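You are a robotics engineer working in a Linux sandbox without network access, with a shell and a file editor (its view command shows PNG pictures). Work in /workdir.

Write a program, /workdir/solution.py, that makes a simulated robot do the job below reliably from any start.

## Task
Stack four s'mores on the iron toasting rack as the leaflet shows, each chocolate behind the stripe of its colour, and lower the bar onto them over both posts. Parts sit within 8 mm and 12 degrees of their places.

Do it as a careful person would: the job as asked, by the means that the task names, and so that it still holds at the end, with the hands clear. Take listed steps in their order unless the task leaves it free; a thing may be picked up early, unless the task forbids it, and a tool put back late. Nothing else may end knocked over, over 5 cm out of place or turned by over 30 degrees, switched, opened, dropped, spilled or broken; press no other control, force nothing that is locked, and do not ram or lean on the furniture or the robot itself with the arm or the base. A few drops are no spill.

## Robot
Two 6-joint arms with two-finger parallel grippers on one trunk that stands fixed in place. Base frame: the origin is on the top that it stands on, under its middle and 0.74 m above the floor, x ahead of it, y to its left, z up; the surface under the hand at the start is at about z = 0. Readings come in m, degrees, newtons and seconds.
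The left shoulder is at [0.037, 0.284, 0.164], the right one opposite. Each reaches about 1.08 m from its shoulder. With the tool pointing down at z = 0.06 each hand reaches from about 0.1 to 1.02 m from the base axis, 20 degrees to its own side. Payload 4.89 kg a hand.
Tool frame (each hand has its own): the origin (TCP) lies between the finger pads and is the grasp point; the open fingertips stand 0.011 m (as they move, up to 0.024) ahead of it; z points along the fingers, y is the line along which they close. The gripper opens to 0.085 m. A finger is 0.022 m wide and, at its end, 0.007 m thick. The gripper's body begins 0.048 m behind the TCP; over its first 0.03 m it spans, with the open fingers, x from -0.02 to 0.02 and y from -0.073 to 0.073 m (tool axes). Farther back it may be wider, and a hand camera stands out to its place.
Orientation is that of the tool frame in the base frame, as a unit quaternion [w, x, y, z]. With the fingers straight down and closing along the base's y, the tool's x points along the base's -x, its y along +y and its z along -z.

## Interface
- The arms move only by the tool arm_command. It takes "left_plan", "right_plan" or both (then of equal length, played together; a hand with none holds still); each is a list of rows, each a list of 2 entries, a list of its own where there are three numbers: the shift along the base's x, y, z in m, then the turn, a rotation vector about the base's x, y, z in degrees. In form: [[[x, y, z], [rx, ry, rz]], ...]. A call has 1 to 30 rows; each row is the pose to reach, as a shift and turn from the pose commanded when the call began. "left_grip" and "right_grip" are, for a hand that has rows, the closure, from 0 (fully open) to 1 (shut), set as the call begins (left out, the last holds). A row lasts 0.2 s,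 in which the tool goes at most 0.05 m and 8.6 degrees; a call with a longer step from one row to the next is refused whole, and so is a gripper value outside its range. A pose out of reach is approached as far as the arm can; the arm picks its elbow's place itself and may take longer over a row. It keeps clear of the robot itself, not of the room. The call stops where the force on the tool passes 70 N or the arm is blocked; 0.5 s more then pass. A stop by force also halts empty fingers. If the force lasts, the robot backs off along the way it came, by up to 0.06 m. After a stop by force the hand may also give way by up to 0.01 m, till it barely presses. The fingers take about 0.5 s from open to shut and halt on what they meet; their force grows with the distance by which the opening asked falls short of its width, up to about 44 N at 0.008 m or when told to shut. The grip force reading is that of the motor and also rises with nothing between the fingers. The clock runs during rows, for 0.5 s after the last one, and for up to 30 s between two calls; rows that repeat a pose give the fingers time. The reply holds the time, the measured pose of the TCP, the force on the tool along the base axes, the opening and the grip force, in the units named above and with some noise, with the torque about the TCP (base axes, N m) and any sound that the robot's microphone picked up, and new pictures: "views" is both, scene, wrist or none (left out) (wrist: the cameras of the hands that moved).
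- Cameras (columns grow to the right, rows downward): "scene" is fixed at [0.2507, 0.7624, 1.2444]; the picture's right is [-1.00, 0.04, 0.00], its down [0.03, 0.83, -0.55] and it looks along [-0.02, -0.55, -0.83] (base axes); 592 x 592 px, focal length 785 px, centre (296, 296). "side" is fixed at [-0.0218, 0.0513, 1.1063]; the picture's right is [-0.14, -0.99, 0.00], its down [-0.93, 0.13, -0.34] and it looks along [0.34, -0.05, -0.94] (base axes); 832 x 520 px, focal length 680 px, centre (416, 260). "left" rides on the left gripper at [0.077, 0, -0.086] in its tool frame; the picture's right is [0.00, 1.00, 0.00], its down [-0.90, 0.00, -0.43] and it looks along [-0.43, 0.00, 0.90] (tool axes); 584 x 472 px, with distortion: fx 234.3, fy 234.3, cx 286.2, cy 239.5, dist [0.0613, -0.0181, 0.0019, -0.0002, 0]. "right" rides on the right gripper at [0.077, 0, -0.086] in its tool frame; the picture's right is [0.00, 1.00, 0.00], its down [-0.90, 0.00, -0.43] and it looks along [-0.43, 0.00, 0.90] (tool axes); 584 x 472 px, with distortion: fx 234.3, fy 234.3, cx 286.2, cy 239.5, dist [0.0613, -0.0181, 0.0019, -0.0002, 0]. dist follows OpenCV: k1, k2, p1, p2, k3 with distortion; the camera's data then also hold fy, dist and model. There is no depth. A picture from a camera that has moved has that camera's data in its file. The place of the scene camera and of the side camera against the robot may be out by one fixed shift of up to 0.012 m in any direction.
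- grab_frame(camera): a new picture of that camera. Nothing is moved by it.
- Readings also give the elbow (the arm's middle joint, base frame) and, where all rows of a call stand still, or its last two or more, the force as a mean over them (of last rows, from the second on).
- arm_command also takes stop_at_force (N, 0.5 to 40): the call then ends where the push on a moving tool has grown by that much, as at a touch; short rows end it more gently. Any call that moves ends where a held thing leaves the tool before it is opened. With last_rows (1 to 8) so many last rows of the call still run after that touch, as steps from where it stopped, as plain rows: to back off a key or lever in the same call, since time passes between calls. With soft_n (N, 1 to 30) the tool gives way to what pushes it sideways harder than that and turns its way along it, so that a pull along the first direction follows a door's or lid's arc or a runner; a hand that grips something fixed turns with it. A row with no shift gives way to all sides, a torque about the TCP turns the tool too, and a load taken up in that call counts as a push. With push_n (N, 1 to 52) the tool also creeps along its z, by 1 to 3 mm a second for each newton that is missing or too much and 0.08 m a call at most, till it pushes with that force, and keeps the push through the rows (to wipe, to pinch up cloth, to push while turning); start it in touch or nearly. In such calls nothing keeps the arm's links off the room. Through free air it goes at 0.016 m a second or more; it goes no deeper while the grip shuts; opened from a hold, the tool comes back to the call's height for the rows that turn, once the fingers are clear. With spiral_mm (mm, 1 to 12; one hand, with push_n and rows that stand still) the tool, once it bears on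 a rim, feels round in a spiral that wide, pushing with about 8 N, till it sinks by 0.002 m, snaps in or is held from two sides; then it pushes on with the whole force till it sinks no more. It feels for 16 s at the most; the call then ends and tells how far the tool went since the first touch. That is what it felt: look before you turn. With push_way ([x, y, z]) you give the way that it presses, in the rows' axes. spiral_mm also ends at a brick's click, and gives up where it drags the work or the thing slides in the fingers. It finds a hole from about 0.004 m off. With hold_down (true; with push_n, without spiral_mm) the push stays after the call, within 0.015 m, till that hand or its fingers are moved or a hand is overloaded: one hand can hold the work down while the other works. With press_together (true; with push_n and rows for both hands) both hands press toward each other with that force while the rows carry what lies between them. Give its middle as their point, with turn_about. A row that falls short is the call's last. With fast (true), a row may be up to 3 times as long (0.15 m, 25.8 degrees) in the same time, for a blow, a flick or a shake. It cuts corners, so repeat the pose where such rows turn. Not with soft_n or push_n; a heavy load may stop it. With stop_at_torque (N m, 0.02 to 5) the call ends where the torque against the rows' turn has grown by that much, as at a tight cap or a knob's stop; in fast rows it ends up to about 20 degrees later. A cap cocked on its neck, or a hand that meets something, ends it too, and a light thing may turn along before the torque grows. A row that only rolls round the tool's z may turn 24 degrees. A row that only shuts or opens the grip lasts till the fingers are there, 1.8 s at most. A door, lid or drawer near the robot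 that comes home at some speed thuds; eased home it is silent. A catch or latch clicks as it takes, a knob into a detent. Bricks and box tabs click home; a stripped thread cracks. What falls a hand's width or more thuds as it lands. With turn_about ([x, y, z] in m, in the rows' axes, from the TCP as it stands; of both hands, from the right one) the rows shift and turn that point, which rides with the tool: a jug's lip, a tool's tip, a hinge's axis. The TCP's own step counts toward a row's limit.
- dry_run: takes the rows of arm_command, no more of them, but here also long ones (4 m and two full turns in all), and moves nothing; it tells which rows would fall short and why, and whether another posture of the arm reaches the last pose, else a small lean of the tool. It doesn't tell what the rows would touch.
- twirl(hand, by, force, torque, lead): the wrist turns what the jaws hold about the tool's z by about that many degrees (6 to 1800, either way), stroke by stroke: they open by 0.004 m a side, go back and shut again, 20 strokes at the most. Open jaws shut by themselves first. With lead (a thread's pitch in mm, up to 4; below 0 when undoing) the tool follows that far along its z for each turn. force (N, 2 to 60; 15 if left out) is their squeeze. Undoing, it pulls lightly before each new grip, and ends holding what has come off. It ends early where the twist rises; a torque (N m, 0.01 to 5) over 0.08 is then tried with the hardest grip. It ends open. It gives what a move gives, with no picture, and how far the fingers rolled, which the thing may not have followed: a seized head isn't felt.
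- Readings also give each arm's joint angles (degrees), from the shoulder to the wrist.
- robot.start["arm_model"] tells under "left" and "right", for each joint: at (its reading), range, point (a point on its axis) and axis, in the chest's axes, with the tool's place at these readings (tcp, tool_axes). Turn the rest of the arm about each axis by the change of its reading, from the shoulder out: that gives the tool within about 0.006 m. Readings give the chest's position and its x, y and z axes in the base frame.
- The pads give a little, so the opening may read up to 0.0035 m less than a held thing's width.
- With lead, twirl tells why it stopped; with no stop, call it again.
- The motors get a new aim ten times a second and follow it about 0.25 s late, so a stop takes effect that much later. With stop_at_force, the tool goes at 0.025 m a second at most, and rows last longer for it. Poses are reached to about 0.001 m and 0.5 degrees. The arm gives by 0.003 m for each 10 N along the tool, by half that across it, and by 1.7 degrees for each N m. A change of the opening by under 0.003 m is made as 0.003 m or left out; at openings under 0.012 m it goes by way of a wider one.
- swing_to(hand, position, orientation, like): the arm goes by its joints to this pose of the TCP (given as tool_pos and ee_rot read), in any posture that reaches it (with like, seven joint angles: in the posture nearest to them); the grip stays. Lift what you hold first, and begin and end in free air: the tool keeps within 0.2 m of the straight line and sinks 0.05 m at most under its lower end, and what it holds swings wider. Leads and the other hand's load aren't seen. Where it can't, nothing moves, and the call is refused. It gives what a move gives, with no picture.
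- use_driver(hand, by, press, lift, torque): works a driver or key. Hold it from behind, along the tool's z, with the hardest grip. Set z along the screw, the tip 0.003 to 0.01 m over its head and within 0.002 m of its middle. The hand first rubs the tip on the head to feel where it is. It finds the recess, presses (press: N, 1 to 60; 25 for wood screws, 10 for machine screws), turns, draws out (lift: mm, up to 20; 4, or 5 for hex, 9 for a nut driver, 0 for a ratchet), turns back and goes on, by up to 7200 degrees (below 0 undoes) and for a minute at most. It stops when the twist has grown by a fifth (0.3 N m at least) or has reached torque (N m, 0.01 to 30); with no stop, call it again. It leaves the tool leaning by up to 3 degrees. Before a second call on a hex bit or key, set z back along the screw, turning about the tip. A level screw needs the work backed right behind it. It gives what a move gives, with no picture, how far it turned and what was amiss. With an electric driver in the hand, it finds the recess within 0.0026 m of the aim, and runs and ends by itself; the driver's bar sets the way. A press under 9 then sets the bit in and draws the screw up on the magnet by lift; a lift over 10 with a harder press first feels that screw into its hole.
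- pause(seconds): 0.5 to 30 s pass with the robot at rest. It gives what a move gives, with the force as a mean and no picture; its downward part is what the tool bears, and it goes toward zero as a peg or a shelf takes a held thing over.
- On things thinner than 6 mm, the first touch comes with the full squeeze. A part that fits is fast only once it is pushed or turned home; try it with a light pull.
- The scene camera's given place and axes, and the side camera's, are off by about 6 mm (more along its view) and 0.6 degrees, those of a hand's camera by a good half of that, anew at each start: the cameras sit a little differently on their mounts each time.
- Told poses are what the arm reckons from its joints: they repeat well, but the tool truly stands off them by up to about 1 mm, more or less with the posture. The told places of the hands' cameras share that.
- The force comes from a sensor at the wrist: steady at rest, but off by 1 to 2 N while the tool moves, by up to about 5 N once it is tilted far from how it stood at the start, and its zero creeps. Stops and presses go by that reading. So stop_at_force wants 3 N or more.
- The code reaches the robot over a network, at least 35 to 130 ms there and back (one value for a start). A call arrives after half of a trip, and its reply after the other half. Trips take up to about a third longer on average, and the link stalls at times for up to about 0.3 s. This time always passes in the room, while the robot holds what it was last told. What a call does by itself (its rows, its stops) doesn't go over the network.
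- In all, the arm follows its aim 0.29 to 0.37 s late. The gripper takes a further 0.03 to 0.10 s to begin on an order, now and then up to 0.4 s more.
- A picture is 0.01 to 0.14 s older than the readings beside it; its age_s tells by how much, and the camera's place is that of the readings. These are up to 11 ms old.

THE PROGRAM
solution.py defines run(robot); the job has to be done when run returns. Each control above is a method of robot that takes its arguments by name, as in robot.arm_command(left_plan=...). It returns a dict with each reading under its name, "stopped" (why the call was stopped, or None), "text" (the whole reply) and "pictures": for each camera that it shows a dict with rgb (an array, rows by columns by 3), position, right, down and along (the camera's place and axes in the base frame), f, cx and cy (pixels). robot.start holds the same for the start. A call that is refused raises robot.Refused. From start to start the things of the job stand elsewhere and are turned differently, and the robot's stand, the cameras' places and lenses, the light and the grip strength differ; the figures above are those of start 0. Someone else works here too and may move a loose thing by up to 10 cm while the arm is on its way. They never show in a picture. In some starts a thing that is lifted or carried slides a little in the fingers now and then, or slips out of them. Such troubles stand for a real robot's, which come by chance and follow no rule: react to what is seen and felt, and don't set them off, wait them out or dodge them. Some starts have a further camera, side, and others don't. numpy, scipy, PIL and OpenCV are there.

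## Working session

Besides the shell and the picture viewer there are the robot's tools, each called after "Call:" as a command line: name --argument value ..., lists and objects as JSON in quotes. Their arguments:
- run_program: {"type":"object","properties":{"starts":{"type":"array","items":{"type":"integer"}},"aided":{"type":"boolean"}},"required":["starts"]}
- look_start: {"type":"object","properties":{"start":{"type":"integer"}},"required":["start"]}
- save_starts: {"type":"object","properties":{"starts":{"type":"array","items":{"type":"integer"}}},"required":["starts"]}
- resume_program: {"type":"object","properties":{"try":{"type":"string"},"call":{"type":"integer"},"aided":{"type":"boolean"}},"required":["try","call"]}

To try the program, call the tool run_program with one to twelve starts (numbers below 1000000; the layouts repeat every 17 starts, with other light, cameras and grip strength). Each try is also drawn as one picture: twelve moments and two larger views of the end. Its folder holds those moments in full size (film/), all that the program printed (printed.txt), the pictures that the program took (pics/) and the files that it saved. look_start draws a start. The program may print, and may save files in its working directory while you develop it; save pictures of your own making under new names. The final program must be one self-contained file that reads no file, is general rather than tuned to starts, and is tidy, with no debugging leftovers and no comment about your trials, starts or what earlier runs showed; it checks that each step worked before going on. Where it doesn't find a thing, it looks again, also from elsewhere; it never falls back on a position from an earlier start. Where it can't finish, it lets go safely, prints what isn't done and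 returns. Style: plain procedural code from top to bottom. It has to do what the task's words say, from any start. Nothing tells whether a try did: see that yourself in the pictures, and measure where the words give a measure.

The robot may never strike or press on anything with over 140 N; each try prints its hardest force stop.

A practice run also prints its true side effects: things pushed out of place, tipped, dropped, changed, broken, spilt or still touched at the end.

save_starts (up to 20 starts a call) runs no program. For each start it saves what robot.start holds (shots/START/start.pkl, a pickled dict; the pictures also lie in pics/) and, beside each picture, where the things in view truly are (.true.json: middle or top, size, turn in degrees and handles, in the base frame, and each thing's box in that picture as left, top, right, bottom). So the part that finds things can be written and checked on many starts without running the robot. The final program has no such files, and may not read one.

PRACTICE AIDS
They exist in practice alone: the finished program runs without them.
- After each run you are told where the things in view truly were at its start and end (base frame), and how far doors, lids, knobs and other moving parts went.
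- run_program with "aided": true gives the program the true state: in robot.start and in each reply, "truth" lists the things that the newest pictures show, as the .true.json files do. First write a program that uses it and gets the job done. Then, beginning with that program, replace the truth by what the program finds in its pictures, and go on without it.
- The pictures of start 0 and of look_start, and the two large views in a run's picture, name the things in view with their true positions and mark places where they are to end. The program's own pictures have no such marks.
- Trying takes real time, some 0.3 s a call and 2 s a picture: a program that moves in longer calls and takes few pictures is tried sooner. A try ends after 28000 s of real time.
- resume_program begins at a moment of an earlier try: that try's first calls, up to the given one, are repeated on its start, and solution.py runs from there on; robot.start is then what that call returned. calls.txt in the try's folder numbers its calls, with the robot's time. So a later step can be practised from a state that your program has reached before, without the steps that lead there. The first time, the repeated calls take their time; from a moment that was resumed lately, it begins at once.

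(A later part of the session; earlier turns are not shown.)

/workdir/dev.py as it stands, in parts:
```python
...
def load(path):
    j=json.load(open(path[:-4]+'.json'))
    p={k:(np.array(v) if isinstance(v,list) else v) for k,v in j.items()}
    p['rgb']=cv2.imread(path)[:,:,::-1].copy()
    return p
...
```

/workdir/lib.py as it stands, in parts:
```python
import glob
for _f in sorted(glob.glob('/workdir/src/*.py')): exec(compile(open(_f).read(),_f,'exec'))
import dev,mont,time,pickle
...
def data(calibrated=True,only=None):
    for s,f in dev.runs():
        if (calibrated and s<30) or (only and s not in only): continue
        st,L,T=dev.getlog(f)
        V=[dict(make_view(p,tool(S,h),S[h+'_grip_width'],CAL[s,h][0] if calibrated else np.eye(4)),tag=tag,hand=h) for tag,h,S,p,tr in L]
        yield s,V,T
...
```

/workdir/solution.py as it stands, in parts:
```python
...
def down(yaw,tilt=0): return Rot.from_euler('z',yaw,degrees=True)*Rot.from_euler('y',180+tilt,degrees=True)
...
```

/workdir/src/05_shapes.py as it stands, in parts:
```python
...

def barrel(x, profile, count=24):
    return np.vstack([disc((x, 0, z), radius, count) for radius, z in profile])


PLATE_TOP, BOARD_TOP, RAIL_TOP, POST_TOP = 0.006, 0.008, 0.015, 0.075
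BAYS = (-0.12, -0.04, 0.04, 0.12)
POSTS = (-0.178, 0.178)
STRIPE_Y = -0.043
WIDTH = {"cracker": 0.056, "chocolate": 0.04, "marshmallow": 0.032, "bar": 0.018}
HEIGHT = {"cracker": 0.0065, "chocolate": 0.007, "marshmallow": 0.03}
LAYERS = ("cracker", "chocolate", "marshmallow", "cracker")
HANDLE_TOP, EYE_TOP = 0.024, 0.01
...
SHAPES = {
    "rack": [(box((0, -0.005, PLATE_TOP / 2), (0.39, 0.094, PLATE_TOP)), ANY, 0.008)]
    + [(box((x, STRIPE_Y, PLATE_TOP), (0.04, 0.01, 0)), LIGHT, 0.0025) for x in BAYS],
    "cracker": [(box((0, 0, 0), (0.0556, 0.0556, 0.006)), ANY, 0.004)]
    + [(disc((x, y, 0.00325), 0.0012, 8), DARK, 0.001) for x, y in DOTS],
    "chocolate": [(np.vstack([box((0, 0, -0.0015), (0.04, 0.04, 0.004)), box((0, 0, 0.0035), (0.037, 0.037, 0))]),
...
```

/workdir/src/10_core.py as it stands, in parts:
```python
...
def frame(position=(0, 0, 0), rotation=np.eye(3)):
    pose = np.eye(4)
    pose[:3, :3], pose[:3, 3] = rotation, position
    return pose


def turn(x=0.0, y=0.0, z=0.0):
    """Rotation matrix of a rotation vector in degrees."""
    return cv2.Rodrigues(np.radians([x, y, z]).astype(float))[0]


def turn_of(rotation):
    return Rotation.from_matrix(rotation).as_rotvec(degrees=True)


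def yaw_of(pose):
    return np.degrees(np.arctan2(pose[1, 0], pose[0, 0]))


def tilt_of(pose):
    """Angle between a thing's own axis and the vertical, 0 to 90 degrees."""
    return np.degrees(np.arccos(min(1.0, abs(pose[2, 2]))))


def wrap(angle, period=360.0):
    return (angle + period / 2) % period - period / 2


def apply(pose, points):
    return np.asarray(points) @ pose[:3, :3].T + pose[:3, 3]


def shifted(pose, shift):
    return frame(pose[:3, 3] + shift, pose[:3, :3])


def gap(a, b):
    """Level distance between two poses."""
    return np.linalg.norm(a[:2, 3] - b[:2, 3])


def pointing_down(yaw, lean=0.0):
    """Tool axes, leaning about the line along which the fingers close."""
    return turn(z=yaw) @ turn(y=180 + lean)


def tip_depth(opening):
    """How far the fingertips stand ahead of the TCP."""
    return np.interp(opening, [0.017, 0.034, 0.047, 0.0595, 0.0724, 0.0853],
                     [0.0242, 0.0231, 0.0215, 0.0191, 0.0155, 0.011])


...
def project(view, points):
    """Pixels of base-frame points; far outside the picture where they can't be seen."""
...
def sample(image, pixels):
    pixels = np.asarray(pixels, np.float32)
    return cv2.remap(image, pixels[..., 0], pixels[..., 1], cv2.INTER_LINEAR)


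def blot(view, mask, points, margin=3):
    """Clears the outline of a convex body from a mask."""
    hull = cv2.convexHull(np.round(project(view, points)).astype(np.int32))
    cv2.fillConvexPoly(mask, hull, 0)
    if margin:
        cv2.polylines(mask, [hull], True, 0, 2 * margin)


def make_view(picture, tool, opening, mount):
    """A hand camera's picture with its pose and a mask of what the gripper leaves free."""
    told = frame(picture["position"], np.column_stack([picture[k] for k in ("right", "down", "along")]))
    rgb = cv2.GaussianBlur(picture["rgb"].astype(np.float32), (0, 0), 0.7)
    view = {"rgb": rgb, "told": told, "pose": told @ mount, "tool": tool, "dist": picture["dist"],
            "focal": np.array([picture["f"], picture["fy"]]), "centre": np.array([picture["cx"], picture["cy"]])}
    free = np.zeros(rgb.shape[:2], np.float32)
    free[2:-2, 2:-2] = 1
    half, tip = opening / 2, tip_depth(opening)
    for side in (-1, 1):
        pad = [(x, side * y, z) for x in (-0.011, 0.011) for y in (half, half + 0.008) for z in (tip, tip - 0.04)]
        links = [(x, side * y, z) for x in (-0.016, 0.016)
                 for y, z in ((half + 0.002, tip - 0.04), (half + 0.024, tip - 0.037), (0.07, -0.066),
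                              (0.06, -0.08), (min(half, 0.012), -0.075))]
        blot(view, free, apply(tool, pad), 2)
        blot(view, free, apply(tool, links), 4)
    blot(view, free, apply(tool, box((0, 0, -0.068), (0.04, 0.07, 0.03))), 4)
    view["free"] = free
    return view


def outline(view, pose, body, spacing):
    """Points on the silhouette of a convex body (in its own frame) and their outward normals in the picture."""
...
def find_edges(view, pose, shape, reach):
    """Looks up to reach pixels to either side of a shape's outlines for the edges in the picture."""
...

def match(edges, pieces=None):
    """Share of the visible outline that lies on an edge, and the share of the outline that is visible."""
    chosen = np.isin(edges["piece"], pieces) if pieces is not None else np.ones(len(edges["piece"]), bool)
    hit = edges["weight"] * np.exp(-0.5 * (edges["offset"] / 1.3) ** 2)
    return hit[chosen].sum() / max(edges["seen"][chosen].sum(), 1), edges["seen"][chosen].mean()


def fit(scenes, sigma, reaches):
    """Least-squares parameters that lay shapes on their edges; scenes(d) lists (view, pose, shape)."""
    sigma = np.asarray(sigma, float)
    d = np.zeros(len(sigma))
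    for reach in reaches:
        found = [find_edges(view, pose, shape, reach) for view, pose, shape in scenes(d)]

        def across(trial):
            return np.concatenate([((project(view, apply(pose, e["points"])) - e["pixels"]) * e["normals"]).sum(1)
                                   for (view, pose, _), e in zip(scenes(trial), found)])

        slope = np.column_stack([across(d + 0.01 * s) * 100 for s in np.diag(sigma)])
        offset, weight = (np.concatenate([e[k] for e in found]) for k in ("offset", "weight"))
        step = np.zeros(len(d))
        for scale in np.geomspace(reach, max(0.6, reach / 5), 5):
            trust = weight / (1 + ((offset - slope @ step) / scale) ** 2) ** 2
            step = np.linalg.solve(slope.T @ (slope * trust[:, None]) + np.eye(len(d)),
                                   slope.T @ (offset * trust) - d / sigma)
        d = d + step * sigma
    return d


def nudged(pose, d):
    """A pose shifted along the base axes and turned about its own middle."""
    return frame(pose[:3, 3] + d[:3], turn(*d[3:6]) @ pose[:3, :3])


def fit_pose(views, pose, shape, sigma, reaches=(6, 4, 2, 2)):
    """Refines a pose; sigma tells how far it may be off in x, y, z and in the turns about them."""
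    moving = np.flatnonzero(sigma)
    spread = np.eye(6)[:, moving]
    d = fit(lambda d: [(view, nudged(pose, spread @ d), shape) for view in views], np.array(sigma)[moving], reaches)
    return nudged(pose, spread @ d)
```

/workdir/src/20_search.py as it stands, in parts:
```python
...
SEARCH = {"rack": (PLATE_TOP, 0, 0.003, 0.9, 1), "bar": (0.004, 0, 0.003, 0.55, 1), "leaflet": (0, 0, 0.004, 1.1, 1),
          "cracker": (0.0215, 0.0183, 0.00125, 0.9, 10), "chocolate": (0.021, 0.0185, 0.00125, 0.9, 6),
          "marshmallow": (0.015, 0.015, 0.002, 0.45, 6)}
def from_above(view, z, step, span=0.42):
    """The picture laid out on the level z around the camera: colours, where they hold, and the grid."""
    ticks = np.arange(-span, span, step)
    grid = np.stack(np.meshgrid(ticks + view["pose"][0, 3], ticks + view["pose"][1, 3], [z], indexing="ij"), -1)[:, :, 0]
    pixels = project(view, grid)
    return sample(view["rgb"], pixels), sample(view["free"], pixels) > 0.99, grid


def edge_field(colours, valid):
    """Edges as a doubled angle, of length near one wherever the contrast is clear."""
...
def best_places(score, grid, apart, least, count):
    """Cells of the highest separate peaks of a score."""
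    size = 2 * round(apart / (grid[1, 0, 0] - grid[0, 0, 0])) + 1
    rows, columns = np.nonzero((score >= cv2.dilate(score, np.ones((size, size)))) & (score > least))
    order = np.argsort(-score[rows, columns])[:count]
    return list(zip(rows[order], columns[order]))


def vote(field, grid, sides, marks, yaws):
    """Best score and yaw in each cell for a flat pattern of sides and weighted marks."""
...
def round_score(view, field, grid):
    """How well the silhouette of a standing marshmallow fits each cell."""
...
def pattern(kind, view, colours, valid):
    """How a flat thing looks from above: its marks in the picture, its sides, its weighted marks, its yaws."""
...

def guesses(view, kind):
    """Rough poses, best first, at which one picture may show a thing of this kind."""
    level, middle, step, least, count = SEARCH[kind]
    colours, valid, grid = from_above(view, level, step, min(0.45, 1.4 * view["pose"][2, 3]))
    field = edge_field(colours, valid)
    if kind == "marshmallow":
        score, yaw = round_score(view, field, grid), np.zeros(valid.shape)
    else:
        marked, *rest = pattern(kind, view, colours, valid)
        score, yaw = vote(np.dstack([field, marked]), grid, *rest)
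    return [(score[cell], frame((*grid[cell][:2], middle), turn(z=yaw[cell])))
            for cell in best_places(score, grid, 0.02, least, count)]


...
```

```bash
cd /workdir; python3 - <<'E'
import pickle
st=pickle.load(open('shots/0/start.pkl','rb'))
print(st.keys())
for h in ('left','right'):
    m=st['arm_model'][h]
    print(h,m if isinstance(m,str) else {k:v for k,v in m.items()})
E
grep -h -m3 "dry\|fall" runs/00[1-4]*/printed.txt | cut -c1-600 | head -8; cat solution.py | head -60
```

```text
dict_keys(['stopped', 'text', 't', 'left_tool_pos', 'left_ee_rot', 'left_force', 'left_wrist_torque', 'left_grip_width', 'left_grasp_force', 'left_joint angles', 'left_elbow', 'right_tool_pos', 'right_ee_rot', 'right_force', 'right_wrist_torque', 'right_grip_width', 'right_grasp_force', 'right_joint angles', 'right_elbow', 'chest position', 'chest axes', 'pictures', 'arm_model'])
left {'at': [9.77, 0.42, 0.0, 96.47, 96.89, 90.01, 9.76], 'range': [[-170.0, 170.0], [-95.0, 112.0], [0.0, 0.0], [2.0, 164.0], [-66.0, 273.0], [-170.0, 170.0], [-175.0, 175.0]], 'point': [[0.06, 0.42, 0.0], [0.0366, 0.284, 0.0], [0.0366, 0.284, 0.0], [0.0619, 0.4126, 0.425], [0.4454, 0.3465, 0.378], [0.4238, 0.2214, 0.378], [0.5224, 0.2044, 0.278]], 'axis': [[0.0, 0.0, -1.0], [0.1697, 0.9855, 0.0], [0.0, 0.0, 0.0], [0.1697, 0.9855, 0.0], [-0.1697, -0.9855, 0.0], [0.9855, -0.1697, 0.0], [0.0, -0.0002, 1.0]], 'slides': [False, False, False, False, False, False, False], 'tcp': [0.5224, 0.2045, 0.136], 'tool_axes': [[-1.0, 0.0002, 0.0], [0.0002, 1.0, 0.0002], [0.0, 0.0002, -1.0]]}
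right {'at': [14.8, 5.4, 0.0, 85.86, 91.2, 89.94, 14.89], 'range': [[-170.0, 170.0], [-95.0, 112.0], [0.0, 0.0], [2.0, 164.0], [-66.0, 273.0], [-170.0, 170.0], [-175.0, 175.0]], 'point': [[0.06, -0.42, 0.0], [0.0247, -0.2866, 0.0], [0.0247, -0.2866, 0.0], [0.0969, -0.403, 0.4232], [0.4758, -0.3029, 0.4145], [0.4433, -0.1801, 0.4145], [0.5399, -0.1545, 0.3144]], 'axis': [[0.0, 0.0, 1.0], [-0.2555, 0.9668, 0.0], [0.0, 0.0, 0.0], [-0.2555, 0.9668, 0.0], [0.2555, -0.9668, 0.0], [-0.9668, -0.2555, 0.001], [-0.0013, 0.0008, -1.0]], 'slides': [False, False, False, False, False, False, False], 'tcp': [0.5397, -0.1544, 0.1724], 'tool_axes': [[-1.0, 0.0015, 0.0013], [0.0015, 1.0, 0.0008], [-0.0013, 0.0008, -1.0]]}
90 [0.25, 0.37, 0.035] {'stopped': None, 'text': "left hand would fall short: row 1 (row 1: the arm would meet the robot's body; short by 0.036 m and 0.0 degrees; no clear posture reaches the last pose from here; it does with the tool turned by [-11.0, 11.0, 0.0] degrees about the base axes)", 'left hand would fall short': "row 1 (row 1: the arm would meet the robot's body; short by 0.036 m and 0.0 degrees; no clear posture reaches the last pose from here; it does with the tool turned by [-11.0, 11.0, 0.0] degrees about the base axes)", 'truth': [{'name': 'iron toasting rack', 'centre': [0.254
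90 [0.25, 0.28, 0.035] {'stopped': None, 'text': "left hand would fall short: row 1 (row 1: the arm would meet the robot's body; short by 0.006 m and 0.0 degrees; no clear posture reaches the last pose from here; it does with the tool turned by [0.0, -15.0, 0.0] degrees about the base axes)", 'left hand would fall short': "row 1 (row 1: the arm would meet the robot's body; short by 0.006 m and 0.0 degrees; no clear posture reaches the last pose from here; it does with the tool turned by [0.0, -15.0, 0.0] degrees about the base axes)", 'truth': [{'name': 'iron toasting rack', 'centre': [0.254, 
90 [0.2, 0.41, 0.035] {'stopped': None, 'text': "left hand would fall short: row 1 (row 1: the arm would meet the robot's body; short by 0.081 m and 0.0 degrees; no clear posture reaches the last pose from here)", 'left hand would fall short': "row 1 (row 1: the arm would meet the robot's body; short by 0.081 m and 0.0 degrees; no clear posture reaches the last pose from here)", 'truth': [{'name': 'iron toasting rack', 'centre': [0.254, -0.007, 0.038], 'size': [0.39, 0.094, 0.075], 'yaw': -90.0, 'tilt': 0, 'foot_top_z': [0.0, 0.075]}, {'name': 'graham cracker', 'centre': [0.341, 0.271, 0.018],
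import numpy as np, pickle, time, os
from scipy.spatial.transform import Rotation as Rot
S={}
LOG=[]
def R_of(q): return Rot.from_quat([q[1],q[2],q[3],q[0]])
def down(yaw,tilt=0): return Rot.from_euler('z',yaw,degrees=True)*Rot.from_euler('y',180+tilt,degrees=True)
def rows_to(h,p,R,step=0.045):
    p0=np.array(S[h+'_tool_pos']); R0=R_of(S[h+'_ee_rot'])
    d=np.array(p)-p0; rv=(R*R0.inv()).as_rotvec(degrees=True)
    n=int(max(1,np.ceil(np.linalg.norm(d)/step),np.ceil(np.linalg.norm(rv)/8)))
    return [[list(d*k/n),list(rv*k/n)] for k in range(1,n+1)]
def go(robot,h,p,R,grip=None,step=0.045,**kw):
    rows=rows_to(h,p,R,step); rows.append(rows[-1])
    if grip is not None: kw[h+'_grip']=grip
    r=robot.arm_command(**{h+'_plan':rows},**kw); S.update(r)
    print('go',h,np.round(p,4),'->',r[h+'_tool_pos'],r['t'],r['stopped'],'F',r[h+'_force'],'w',r[h+'_grip_width'],r[h+'_grasp_force'])
    return r
def grip(robot,h,g,n=3):
    r=robot.arm_command(**{h+'_plan':[[[0,0,0],[0,0,0]]]*n,h+'_grip':g}); S.update(r)
    print('grip',h,round(g,3),'asked',round(0.085*(1-g),4),'w',r[h+'_grip_width'],r[h+'_grasp_force'],'F',r[h+'_force'],r['t'],r['stopped'])
    return r
def snap(robot,h):
    r=robot.grab_frame(camera=h)
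    LOG.append((h,{k:v for k,v in S.items() if k.startswith(h)},r))
    return r
def both(robot,goals,views=None,**kw):
    plans={h:rows_to(h,*g)[-1] for h,g in goals.items()}
    n=max(len(rows_to(h,*g)) for h,g in goals.items())
    a={h+'_plan':[[list(np.array(d)*min(k,n)/n),list(np.array(rv)*min(k,n)/n)] for k in range(1,n+3)] for h,(d,rv) in plans.items()}
    if views: a['views']='wrist'
    r=robot.arm_command(**a,**kw); S.update(r)
    for h,g in goals.items():
        if np.linalg.norm(np.array(r[h+'_tool_pos'])-g[0])>0.003: print('short',h,views,r['stopped'])
    if views:
        for h in goals: LOG.append((views,h,{k:v for k,v in S.items() if k.startswith(h)},r['pictures'][h],r['truth']))
    return r
def run(robot):
    S.update(robot.start)
    T={}
    def note():
        for t in S['truth']: T[(t['name'],tuple(t['centre']))]=t
    note()
    for x,z,lean,ys in ((0.44,0.25,0,(0.42,-0.15)),(0.44,0.25,0,(0.15,-0.42)),(0.335,0.22,25,(0.15,-0.42)),(0.335,0.22,25,(0.42,-0.15))):
        both(robot,{h:([x,y,z],down(0,lean)) for h,y in zip(('left','right'),ys)},'survey'); note()
    rack=[t for t in T.values() if 'iron' in t['name']][-1]['centre']
    park={'left':([0.38,0.5,0.45],down(0)),'right':([0.38,-0.5,0.45],down(0))}
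    for h,o in (('right','left'),('left','right')):
        both(robot,{o:park[o]})
        for yaw in (-90,0,90):
            both(robot,{h:([rack[0]+(0.07 if yaw==0 else 0.01),rack[1],0.16],down(yaw))},'calib'); note()
        todo=[t for t in T.values() if 'marsh' in t['name']] if h=='right' else [[t for t in T.values() if n in t['name'] and t['centre'][1]>0][0] for n in ('graham','milk','white')]
        for t in todo:
            c=t['centre']; yaw=90 if h=='left' else 0
            lean=-30 if np.hypot(c[0]-0.06,c[1]+0.42)<0.26 and h=='right' else 0
            both(robot,{h:([S[h+'_tool_pos'][0],S[h+'_tool_pos'][1],0.2],R_of(S[h+'_ee_rot']))})
            both(robot,{h:([c[0],c[1],0.2],down(yaw,-lean))})
            both(robot,{h:([c[0],c[1],0.11],down(yaw,-lean))},'hover '+t['name'])
        if h=='left':
            both(robot,{h:([0.35,rack[1],0.14],down(90))},'bar')
            both(robot,{h:([0.37,rack[1],0.16],down(0))},'bar')
```

```bash
cd /workdir; df -h . | tail -1; du -sh runs; ls runs/006_start47 runs/006_start47/pics | head -30; head -5 runs/006_start47/calls.txt; cat runs/006_start47/pics/001_left.json
```

```text
/dev/vda        252G  2.0G   80G   3% /
454M	runs
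runs/006_start47:
calls.txt
film
film.png
log.pkl
pics
printed.txt
solution.py

runs/006_start47/pics:
000_left.json
000_left.png
000_right.json
000_right.png
000_scene.json
000_scene.png
000_side.json
000_side.png
001_left.json
001_left.png
001_right.json
001_right.png
002_left.json
002_left.png
002_right.json
002_right.png
003_left.json
003_left.png
003_right.json
003_right.png
1 2.3 s arm_command
2 4.9 s arm_command
3 6.8 s arm_command
4 9.4 s arm_command
5 11.8 s arm_command
{"position": [0.363, 0.419, 0.3337], "right": [-0.004, 1.0, -0.0004], "down": [0.9021, 0.0039, 0.4315], "along": [0.4315, 0.0013, -0.9021], "f": 234.3, "cx": 286.2, "cy": 239.5, "fy": 234.3, "dist": [0.0613, -0.0181, 0.0019, -0.0002, 0], "model": "radial", "age_s": 0.052}
```

```bash
cd /workdir; cat > src/00_head.py <<'E'
"""Stacks four s'mores on the toasting rack and lowers the bar onto them.

The hand cameras survey the table, and the outlines of the things are fitted to the edges in the pictures. Each
part is looked at before it is gripped, in the hand above its place, and once it has been set down. Whenever a
check fails, the hand lets go safely and the table is surveyed anew.
"""
from itertools import product

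import cv2
import numpy as np
from scipy.optimize import linear_sum_assignment
from scipy.spatial.transform import Rotation


class Trouble(Exception):
    """A step did not go as it should."""

E
python3 - <<'E'
s=open('src/20_search.py').read()
s=s[:s.index('def guesses(')]+'''def guesses(view, kind, lift):
    """Rough poses at which one picture may show a thing of this kind, lying that much higher than usual."""
    level, middle, step, least, count = SEARCH[kind]
    colours, valid, grid = from_above(view, level + lift, step, min(0.45, 1.4 * view["pose"][2, 3]))
    field = edge_field(colours, valid)
    if kind == "marshmallow":
        score, yaw = round_score(view, field, grid), np.zeros(valid.shape)
    else:
        marked, *rest = pattern(kind, view, colours, valid)
        score, yaw = vote(np.dstack([field, marked]), grid, *rest)
    return [(score[cell], frame((*grid[cell][:2], middle + lift), turn(z=yaw[cell])))
            for cell in best_places(score, grid, 0.02, least, count)]


def showing(views, pose, kind, share=0.55):
    """The views in which the gripper and the picture's border leave enough of a thing free."""
    points = apply(pose, np.vstack([body for body, _, _ in SHAPES[kind]]))
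    return [view for view in views if sample(view["free"], project(view, points)[None]).mean() >= share]


def likeness(view, pose, kind):
    """How well a thing's outline, and its marks if it has any, lie on the edges in a picture, 0 to 1."""
    edges = find_edges(view, pose, SHAPES[kind], 2)
    if kind in ("cracker", "chocolate"):
        return np.sqrt(match(edges, edges["piece"] == 0) * match(edges, edges["piece"] > 0))
    return match(edges)


def stands_out(view, pose):
    """Share of a marshmallow's outline that is lighter inside than outside."""
    points, _ = outline(view, pose, SHAPES["marshmallow"][0][0], 0.003)
    inside, outside = sample(view["rgb"], project(view, apply(pose, [0.8 * points, 1.2 * points]))).mean(2)
    return np.mean(inside > outside + 5)


def quality(views, pose, kind, loose=False):
    """A thing's likeness in the two views that show it best; a loose marshmallow has to stand out, too."""
    scores = sorted(likeness(view, pose, kind) * (stands_out(view, pose) if loose and kind == "marshmallow" else 1)
                    for view in views)[-2:]
    return np.mean(scores) * (1 if len(scores) == 2 else 0.9) if scores else 0.0


def levelled(pose):
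    return frame(pose[:3, 3], turn(z=yaw_of(pose)))


def slide_to_fit(views, pose, kind, reaches=(8, 5, 3, 2)):
    """Refines a pose along the table only."""
    round_one = kind == "marshmallow" and tilt_of(pose) < 1
    return fit_pose(views, pose, SHAPES[kind], (0.004, 0.004, 0, 0, 0, 0 if round_one else 4), reaches)


def settle(views, pose, kind):
    """Fits a piece of food in all directions; where it stands level or on a known top, it is held to that."""
    pose = fit_pose(views, pose, SHAPES[kind], (0.004, 0.004, 0.004, 8, 8, 8), (3, 2))
    if tilt_of(pose) < (11 if kind == "marshmallow" else 5):
        pose = fit_pose(views, levelled(pose), SHAPES[kind], (0.004, 0.004, 0.004, 0, 0, 4), (2,))
        off = min(np.array([0, BOARD_TOP, RAIL_TOP]) + HEIGHT[kind] / 2 - pose[2, 3], key=abs)
        if abs(off) < 0.002:
            pose = slide_to_fit(views, shifted(pose, (0, 0, off)), kind, (2,))
    return pose


def work_out(views, view, guess, kind):
    """Makes a pose that fits all views of a guess from one view."""
    shape, eye = SHAPES[kind], view["pose"][:3, 3]
    if kind not in HEIGHT:
        return fit_pose(views, guess, shape, (0.01, 0.01, 0, 0, 0, 3), (12, 8, 5, 3, 2))
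    ray = (guess[:3, 3] - eye) / (guess[2, 3] - eye[2])
    on_ray = [shifted(guess, ray * lift) for lift in np.arange(-0.015, 0.025, 0.0075)]
    pose = max(on_ray, key=lambda trial: sum(match(find_edges(other, trial, shape, 3)) for other in views))
    pose = fit_pose(views, pose, shape, (0.005, 0.005, 0.005, 0, 0, 8), (5, 3))
    if kind == "marshmallow":
        axes = [np.eye(3)] + [turn(z=yaw) @ turn(y=90) for yaw in (0, 45, 90, 135)]
        tried = [fit_pose(views, frame(pose[:3, 3], rotation), shape, (0.004, 0.004, 0.004, 20, 20, 20), (4, 3))
                 for rotation in axes]
        pose = max(tried, key=lambda trial: sum(likeness(other, trial, kind) for other in views))
    return settle(views, pose, kind)


def find(views, kind, count, taken=(), lift=0.0):
    """Up to count things of a kind, apart from each other and from the poses that are taken."""
    guessed = [(score, view, guess) for view in views for score, guess in guesses(view, kind, lift)]
    found, tried = [], []
    for _, view, guess in sorted(guessed, key=lambda entry: -entry[0]):
        others = showing(views, guess, kind, 0.55 if kind in HEIGHT else 0.3)
        if len(found) == count or not others or any(gap(guess, other) < 0.008 for other in tried):
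            continue
        tried.append(guess)
        pose = work_out(others, view, guess, kind)
        apart = all(gap(pose, other) > 0.024 or abs(pose[2, 3] - other[2, 3]) > 0.006 for other in [*taken, *found])
        if apart and pose[2, 3] > -0.001 and quality(others, pose, kind, loose=True) > 0.64:
            found.append(pose)
    return found


def brightness(views, pose, points):
    """Lightness of a patch in the view that has the least glare on it."""
    pixels = [(view, project(view, apply(pose, points))[None]) for view in views]
    return min((np.median(sample(view["rgb"], at)[..., 1]) for view, at in pixels
                if sample(view["free"], at).min() > 0.99), default=np.nan)
'''
open('src/20_search.py','w').write(s)
s=open('src/10_core.py').read()
a=s.index('def match('); b=s.index('def fit(')
s=s[:a]+'''def match(edges, chosen=True):
    """Share of the visible outline that lies on an edge."""
    hit = edges["weight"] * np.exp(-0.5 * (edges["offset"] / 1.3) ** 2)
    return (hit * chosen).sum() / max((edges["seen"] * chosen).sum(), 1)


'''+s[b:]
s=s.replace('''def tip_depth(opening):''','''def raised(pose, height):
    return shifted(pose, (0, 0, height))


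def inverse(pose):
    return np.linalg.inv(pose)


def tip_depth(opening):''')
open('src/10_core.py','w').write(s)
s=open('src/05_shapes.py').read()
s=s.replace('''def barrel(''','''def lattice(centre, size, spacing=0.007):
    return np.array(list(product(*(np.linspace(-s / 2, s / 2, int(np.ceil(s / spacing)) + 1) for s in size)))) + centre


def barrel(''')
s+='''
# Points on the things, for keeping the hand clear of them.
SOLIDS = {
    "rack": np.vstack([lattice((x, 0, POST_TOP / 2), (0.007, 0.007, POST_TOP)) for x in POSTS]),
    "cracker": lattice((0, 0, 0), (0.056, 0.056, 0.0065)),
    "chocolate": lattice((0, 0, 0), (0.04, 0.04, 0.007)),
    "marshmallow": barrel(0, [(0.006, -0.015), (0.013, -0.015), (0.016, -0.009), (0.016, 0), (0.016, 0.009),
                              (0.013, 0.015), (0.006, 0.015)], 16),
    "bar": np.vstack([lattice((0, 0, HANDLE_TOP), (0.077, 0.018, 0)), lattice((0, 0, EYE_TOP), (0.38, 0.02, 0))]),
    "leaflet": lattice((0, 0, 0.15), (0, 0.42, 0.3), 0.012) @ turn(y=27).T,
    "trunk": lattice((0.05, 0, 0.07), (0.1, 0.1, 0.14), 0.02),
}
'''
a=s.index('# Points on the things')
solids=s[a:]; s=s[:a].rstrip()+'\n'
open('src/05_shapes.py','w').write(s)
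open('src/30_arms.py','w').write('''

# ---------------------------------------------------------------- room for the arms and hands

SIDE = {"left": 1, "right": -1}

'''+solids+'''

def arm_foot(hand):
    return np.array([0.06, 0.42 * SIDE[hand], 0.164])


def strain(hand, tool):
    """How near a pose brings the arm to its limits: 0 where it is easy, infinite where it can't be had."""
    wrist = tool[:3, 3] - 0.242 * tool[:3, 2] - arm_foot(hand)
    pan = np.arctan2(wrist[1], wrist[0]) + SIDE[hand] * np.arcsin(0.134 / max(np.hypot(*wrist[:2]), 0.135))
    ahead = np.array([np.cos(pan), np.sin(pan), 0])
    link = np.cross(tool[:3, 2], (-ahead[1], ahead[0], 0))
    link /= np.linalg.norm(link)
    forearm = wrist - 0.1 * link
    near, roll = forearm @ ahead, np.degrees(np.arctan2(tool[:3, 1] @ link, -tool[:3, 0] @ link))
    used = np.array([(0.17 - near) / 0.065, (np.hypot(near, forearm[2]) - 0.76) / 0.045, (abs(roll) - 140) / 27,
                     (abs(np.degrees(pan)) - 65) / 60])
    return np.inf if used.max() > 1 else 3 * (np.maximum(used, 0) ** 2).sum()


def hand_boxes(width, opening):
    """Lowest and highest corners of the boxes that hold one half of a hand that closes from opening to width."""
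    tip = tip_depth(width)
    return np.array([[(-0.011, width / 2, tip - 0.033), (0.011, opening / 2 + 0.008, tip)],
                     [(-0.016, width / 2, -0.048), (0.016, opening / 2 + 0.024, tip - 0.033)],
                     [(-0.02, 0, -0.08), (0.02, 0.073, -0.048)],
                     [(-0.057, 0, -0.125), (0.1, 0.028, -0.075)],
                     [(-0.048, 0, -0.3), (0.048, 0.048, -0.08)]])


def clearance(tool, boxes, points):
    """Least distance from the hand to the points, and from all but the pads to what lies flat on the table."""
    local = (points - tool[:3, 3]) @ tool[:3, :3]
    local[:, 1] = np.abs(local[:, 1])
    local = local[(local[:, 1] < boxes[:, 1, 1].max() + 0.03) & (np.abs(local[:, 0]) < np.abs(boxes[..., 0]).max() + 0.03)]
    outside = np.maximum(boxes[:, 0] - local[:, None], local[:, None] - boxes[:, 1]).max(2)
    corners = boxes[1:5] * tool[2, :3]
    corners[..., 1] = -np.abs(corners[..., 1])
    return min(outside.min(initial=0.03), tool[2, 3] + corners.min(1).sum(1).min() - RAIL_TOP)


def stacked(world):
    """Kind and pose of each part on the rack."""
    return [(part["kind"], world["rack"] @ part["seat"]) for stack in world["stacks"] for part in stack]


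def obstacles(world, without=None):
    bodies = [(thing["kind"], thing["pose"]) for thing in world["loose"] if thing is not without]
    bodies += [(kind, world[kind]) for kind in ("rack", "bar", "leaflet") if world[kind] is not None]
    return np.vstack([apply(pose, SOLIDS[kind]) for kind, pose in bodies + stacked(world) + [("trunk", frame())]])


# ---------------------------------------------------------------- moving

def tool_pose(world, hand):
    w, x, y, z = world["now"][hand + "_ee_rot"]
    return frame(world["now"][hand + "_tool_pos"], Rotation.from_quat([x, y, z, w]).as_matrix())


def rows_of(start, path):
    return [[(pose[:3, 3] - start[:3, 3]).tolist(), turn_of(pose[:3, :3] @ start[:3, :3].T).tolist()] for pose in path]


def follow(world, paths, opening=None, look=False, **options):
    """Takes each hand along its poses; tells why the arms were stopped, if they were."""
    starts = {hand: tool_pose(world, hand) for hand in paths}
    count = max(len(path) for path in paths.values())
    paths = {hand: path + path[-1:] * (count - len(path)) for hand, path in paths.items()}
    for first in range(0, count, 28):
        orders = {hand + "_plan": rows_of(starts[hand], path[first:first + 28]) for hand, path in paths.items()}
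        if opening is not None and first == 0:
            orders.update({hand + "_grip": 1 - opening / 0.085 for hand in paths})
        if look and first + 28 >= count:
            orders["views"] = "wrist"
        reply = world["robot"].arm_command(**orders, **options)
        world["now"].update(reply)
        if reply["stopped"]:
            return reply["stopped"]
        starts = {hand: path[min(first + 27, count - 1)] for hand, path in paths.items()}
    return None


def move(world, paths, opening=None, look=False):
    """Follows the paths through free air and checks that the hands got there; gives the views if asked."""
    stopped = follow(world, {hand: path + path[-1:] * 2 for hand, path in paths.items()}, opening, look)
    if stopped:
        raise Trouble(f"the arm was stopped: {stopped}")
    for hand, path in paths.items():
        reached = tool_pose(world, hand)
        if (np.linalg.norm(reached[:3, 3] - path[-1][:3, 3]) > 0.006
                or np.linalg.norm(turn_of(reached[:3, :3] @ path[-1][:3, :3].T)) > 3):
            world["refused"].append((hand, path[-1]))
            raise Trouble(f"the {hand} arm fell short")
    return [view_of(world, hand) for hand in paths if look]


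def view_of(world, hand):
    return make_view(world["now"]["pictures"][hand], tool_pose(world, hand), world["now"][hand + "_grip_width"],
                     world["mounts"].get(hand, frame()))


def straight(a, b, step=0.02):
    """Poses on the line from a to b."""
    shift, twist = b[:3, 3] - a[:3, 3], turn_of(b[:3, :3] @ a[:3, :3].T)
    count = int(np.ceil(max(np.linalg.norm(shift) / step, np.linalg.norm(twist) / 4, 1)))
    return [frame(a[:3, 3] + shift * t, turn(*(twist * t)) @ a[:3, :3]) for t in np.arange(1, count + 1) / count]


def sweep(hand, a, b, extra_turn):
    """Poses from a to b on a curve round the arm's foot, starting and ending gently."""
    def numbers(pose):
        x, y, z = pose[:3, 3] - arm_foot(hand)
        swing = np.cross((0, 0, -1), pose[:3, 2])
        swing *= np.degrees(np.arccos(min(1, -pose[2, 2]))) / (np.linalg.norm(swing) + 1e-9)
        heading = yaw_of(turn(*-swing) @ pose[:3, :3] @ pointing_down(0).T)
        return np.array([np.hypot(x, y), np.arctan2(y, x), z, heading, *swing])

    def pose_of(radius, bearing, z, heading, *swing):
        return frame(arm_foot(hand) + (radius * np.cos(bearing), radius * np.sin(bearing), z),
                     turn(*swing) @ pointing_down(heading))

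    start = numbers(a)
    change = numbers(b) - start
    change[3] = wrap(change[3]) - np.sign(wrap(change[3])) * extra_turn
    length = np.linalg.norm(change[:3] * (1, start[0] + max(change[0], 0), 1))
    count = int(np.ceil(max(length / 0.04, (abs(change[3]) + np.linalg.norm(change[4:])) / 6.3, 1))) + 3
    pace = np.minimum(np.minimum(np.arange(count), np.arange(count)[::-1]) + 1, 4)
    return [pose_of(*(start + change * share)) for share in np.cumsum(pace) / pace.sum()]


def route(world, hand, a, b, boxes, without=None):
    """A path from a up, over the things on the table, and down to b."""
    points = obstacles(world, without)
    for level, extra_turn in product((0.1, 0.125, 0.15, 0.2, 0.26, 0.33), (0, 360)):
        up, over = (raised(pose, max(0, level - pose[2, 3])) for pose in (a, b))
        across = sweep(hand, up, over, extra_turn)
        if all(strain(hand, pose) < np.inf and clearance(pose, boxes, points) > 0.014 for pose in across[2:-2]):
            return straight(a, up) + across + straight(over, b)
    return None


def travel(world, goals, opening=None, look=False):
    """Takes empty hands to their goals."""
    paths = {hand: route(world, hand, tool_pose(world, hand), goal, hand_boxes(0.03, 0.085))
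             for hand, goal in goals.items()}
    if None in paths.values():
        raise Trouble("there is no clear way for the arm")
    return move(world, paths, opening, look)


def park(world, hand):
    goal = frame((0.36, 0.5 * SIDE[hand], 0.55), pointing_down(0))
    if np.linalg.norm(tool_pose(world, hand)[:3, 3] - goal[:3, 3]) > 0.02:
        travel(world, {hand: goal})


def other_hand(hand):
    return "left" if hand == "right" else "right"


def lower(world, hand, goal, look=False):
    """Comes down to a pose, slowly at the end and stopping at a touch; gives the height that is left."""
    start = tool_pose(world, hand)
    over = raised(goal, max(start[2, 3] - goal[2, 3], 0))
    near = raised(goal, min(over[2, 3] - goal[2, 3], 0.008))
    path = straight(start, over, 0.004) + straight(over, near, 0.005) + straight(near, goal, 0.0016) + [goal]
    stopped = follow(world, {hand: path}, look=look, stop_at_force=3.5)
    return tool_pose(world, hand)[2, 3] - goal[2, 3], stopped


def set_fingers(world, hand, opening):
    follow(world, {hand: [tool_pose(world, hand)] * 2}, opening)
''')
E
cat > src/40_survey.py <<'E'


# ---------------------------------------------------------------- the survey

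# Rounds of camera stations: x, z and lean of both hands, y of the left and of the right one.
ROUNDS = ([(0.44, 0.25, 0, 0.42, -0.15), (0.44, 0.25, 0, 0.15, -0.42),
           (0.335, 0.22, 25, 0.15, -0.42), (0.335, 0.22, 25, 0.42, -0.15)],
          [(0.33, 0.24, 25, 0.56, -0.02), (0.35, 0.2, 12, 0.28, -0.28), (0.33, 0.24, 25, 0.02, -0.56),
           (0.46, 0.3, -10, 0.0, -0.56), (0.46, 0.3, -10, 0.29, -0.29), (0.46, 0.3, -10, 0.56, 0.0)])
GROOVE_FREE = [(x, y, 0.0035) for x, y in product((-0.012, -0.008, 0.008, 0.012), repeat=2)]


def still_there(views, pose, kind):
    """A known thing's refined pose, or None where the views no longer show it there."""
    views = showing(views, pose, kind, 0.55 if kind in HEIGHT else 0.3) if pose is not None else []
    if not views:
        return None
    fitted = slide_to_fit(views, pose, kind, (4, 3, 2))
    return fitted if gap(fitted, pose) < 0.004 and quality(views, fitted, kind) > 0.66 else None


def calibrate(world, hand, views):
    """Finds how a hand's camera truly sits, from pictures of the rack taken with the hand turned three ways."""
    park(world, other_hand(hand))
    outward = world["rack"][:2, 3] - arm_foot(hand)[:2]
    spot = arm_foot(hand)[:2] + outward * max(1, 0.3 / np.linalg.norm(outward))
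    near = [travel(world, {hand: frame((spot[0] + ahead, spot[1], 0.16), pointing_down(yaw))}, look=True)[0]
            for yaw, ahead in ((-90, 0.01), (0, 0.07), (90, 0.01))]
    used = showing([view for view in views if view["hand"] == hand], world["rack"], "rack", 0.45) + near

    def scenes(d):
        rack = nudged(world["rack"], np.array([d[6], d[7], 0, 0, 0, d[8]]))
        return [(dict(view, pose=view["told"] @ frame(d[:3], turn(*d[3:6]))), rack, SHAPES["rack"]) for view in used]

    d = fit(scenes, [0.004] * 3 + [0.5] * 3 + [0.006, 0.006, 1.5], (10, 8, 6, 4, 3, 2, 2))
    if min(likeness(view, rack, "rack") for view, rack, _ in scenes(d)[-3:]) < 0.6:
        raise Trouble("the rack is not where it was seen")
    world["mounts"][hand], world["rack"] = frame(d[:3], turn(*d[3:6])), scenes(d)[0][1]
    views += near
    for view in views:
        view["pose"] = view["told"] @ world["mounts"].get(view["hand"], frame())


def read_stripes(world, views):
    """Notes which bays take white chocolate: the two with the lighter stripes."""
    along = np.linspace(-0.014, 0.014, 8)
    shades = [brightness(views, world["rack"], [(x + t, STRIPE_Y, PLATE_TOP) for t in along]) for x in BAYS]
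    if not np.sort(shades)[2] > 1.15 * np.sort(shades)[1] or np.isnan(shades).any():
        raise Trouble("the colours of the stripes can't be told apart")
    world["white_bays"] = [shade > np.median(shades) for shade in shades]


def missing(world, kind):
    known = [thing["kind"] for thing in world["loose"]] + [known_kind for known_kind, _ in stacked(world)]
    return 4 * LAYERS.count(kind) - known.count(kind)


def recheck_food(world, views):
    """Forgets the loose parts, and the tops of stacks, that are no longer where they were."""
    poses = [still_there(views, thing["pose"], thing["kind"]) for thing in world["loose"]]
    world["loose"] = [dict(thing, pose=pose) for thing, pose in zip(world["loose"], poses) if pose is not None]
    for stack in world["stacks"]:
        while stack and still_there(views, world["rack"] @ stack[-1]["seat"], stack[-1]["kind"]) is None:
            stack.pop()


def find_food(world, views):
    """Adds the parts that are not known yet to the loose ones."""
    for lift, kind in product((0, -0.015, 0.025), HEIGHT):
        if missing(world, kind):
            taken = [thing["pose"] for thing in world["loose"]] + [pose for _, pose in stacked(world)]
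            for pose in find(views, kind, missing(world, kind), taken, lift):
                world["loose"].append({"kind": kind, "pose": pose, "shade": brightness(views, pose, GROOVE_FREE)})
    shades = sorted(thing["shade"] for thing in world["loose"] if thing["kind"] == "chocolate")
    if len(shades) == 4:
        world["white_above"] = np.sqrt(shades[1] * shades[2])


def survey(world):
    """Brings the knowledge of where things are up to date, looking from more places while any is missing."""
    views = []
    for stations in ROUNDS:
        for x, z, lean, *ys in stations:
            views += travel(world, {hand: frame((x, y, z), pointing_down(0, lean)) for hand, y in zip(SIDE, ys)},
                            0.085, look=True)
        for kind in ("leaflet", "rack", "bar"):
            world[kind] = still_there(views, world[kind], kind)
            if world[kind] is None:
                world[kind] = next(iter(find(views, kind, 1)), None)
        if world["rack"] is None:
            continue
        for hand in SIDE:
            if hand not in world["mounts"]:
                calibrate(world, hand, views)
        if world["white_bays"] is None:
            read_stripes(world, views)
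        recheck_food(world, views)
        find_food(world, views)
        if world["bar"] is not None and not any(missing(world, kind) for kind in HEIGHT):
            break
        for hand in SIDE:
            park(world, hand)
    if world["rack"] is None:
        raise Trouble("the rack is not to be seen")
E
python3 - <<'E'
s=open('/workdir/src/10_core.py').read()
s=s.replace('def make_view(picture, tool, opening, mount):','def make_view(hand, picture, tool, opening, mount):')
s=s.replace('''view = {"rgb": rgb, "told": told,''','''view = {"hand": hand, "rgb": rgb, "told": told,''')
open('/workdir/src/10_core.py','w').write(s)
s=open('/workdir/src/30_arms.py').read()
s=s.replace('''    return make_view(world["now"]["pictures"][hand], tool_pose(world, hand), world["now"][hand + "_grip_width"],
                     world["mounts"].get(hand, frame()))''','''    now, mount = world["now"], world["mounts"].get(hand, frame())
    return make_view(hand, now["pictures"][hand], tool_pose(world, hand), now[hand + "_grip_width"], mount)''')
open('/workdir/src/30_arms.py','w').write(s)
s=open('/workdir/lib.py').read()
s=s.replace("make_view(p,","make_view(h,p,").replace("src/*.py","src/[0-8]*.py")
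open('/workdir/lib.py','w').write(s)
E
cat > src/50_stack.py <<'E'


# ---------------------------------------------------------------- planning a move

GRIP = {"cracker": 0.0535, "chocolate": 0.0375, "marshmallow": 0.028, "bar": 0.008}
PLAY = 0.012
LEANS = (0, 12, -12, 22, -22, 32, -32, 40, -40, 48, -48)
HOVER = 0.04


def seat(bay, layer):
    """Where a part belongs, in the rack's frame."""
    below = sum(HEIGHT[kind] for kind in LAYERS[:layer])
    return frame((BAYS[bay], 0, PLATE_TOP + below + HEIGHT[LAYERS[layer]] / 2))


def suits(world, thing, bay):
    """Whether a part is the one that a bay needs next."""
    stack = world["stacks"][bay]
    return (len(stack) < len(LAYERS) and thing["kind"] == LAYERS[len(stack)]
            and (thing["kind"] != "chocolate" or (thing["shade"] > world["white_above"]) == world["white_bays"][bay]))


def twins(pose, kind):
    """The poses in which a part fills the same room; the fingers are to close along the y axis of one of them."""
    if kind != "marshmallow" or tilt_of(pose) < 1:
        step = {"marshmallow": 30, "bar": 180}.get(kind, 90)
        return [pose @ frame(rotation=turn(z=yaw)) for yaw in range(0, 360, step)]
    level = np.cross((0, 0, 1), pose[:3, 2])
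    level /= np.linalg.norm(level)
    return [frame(pose[:3, 3], np.column_stack([np.cross(y, z), y, z]))
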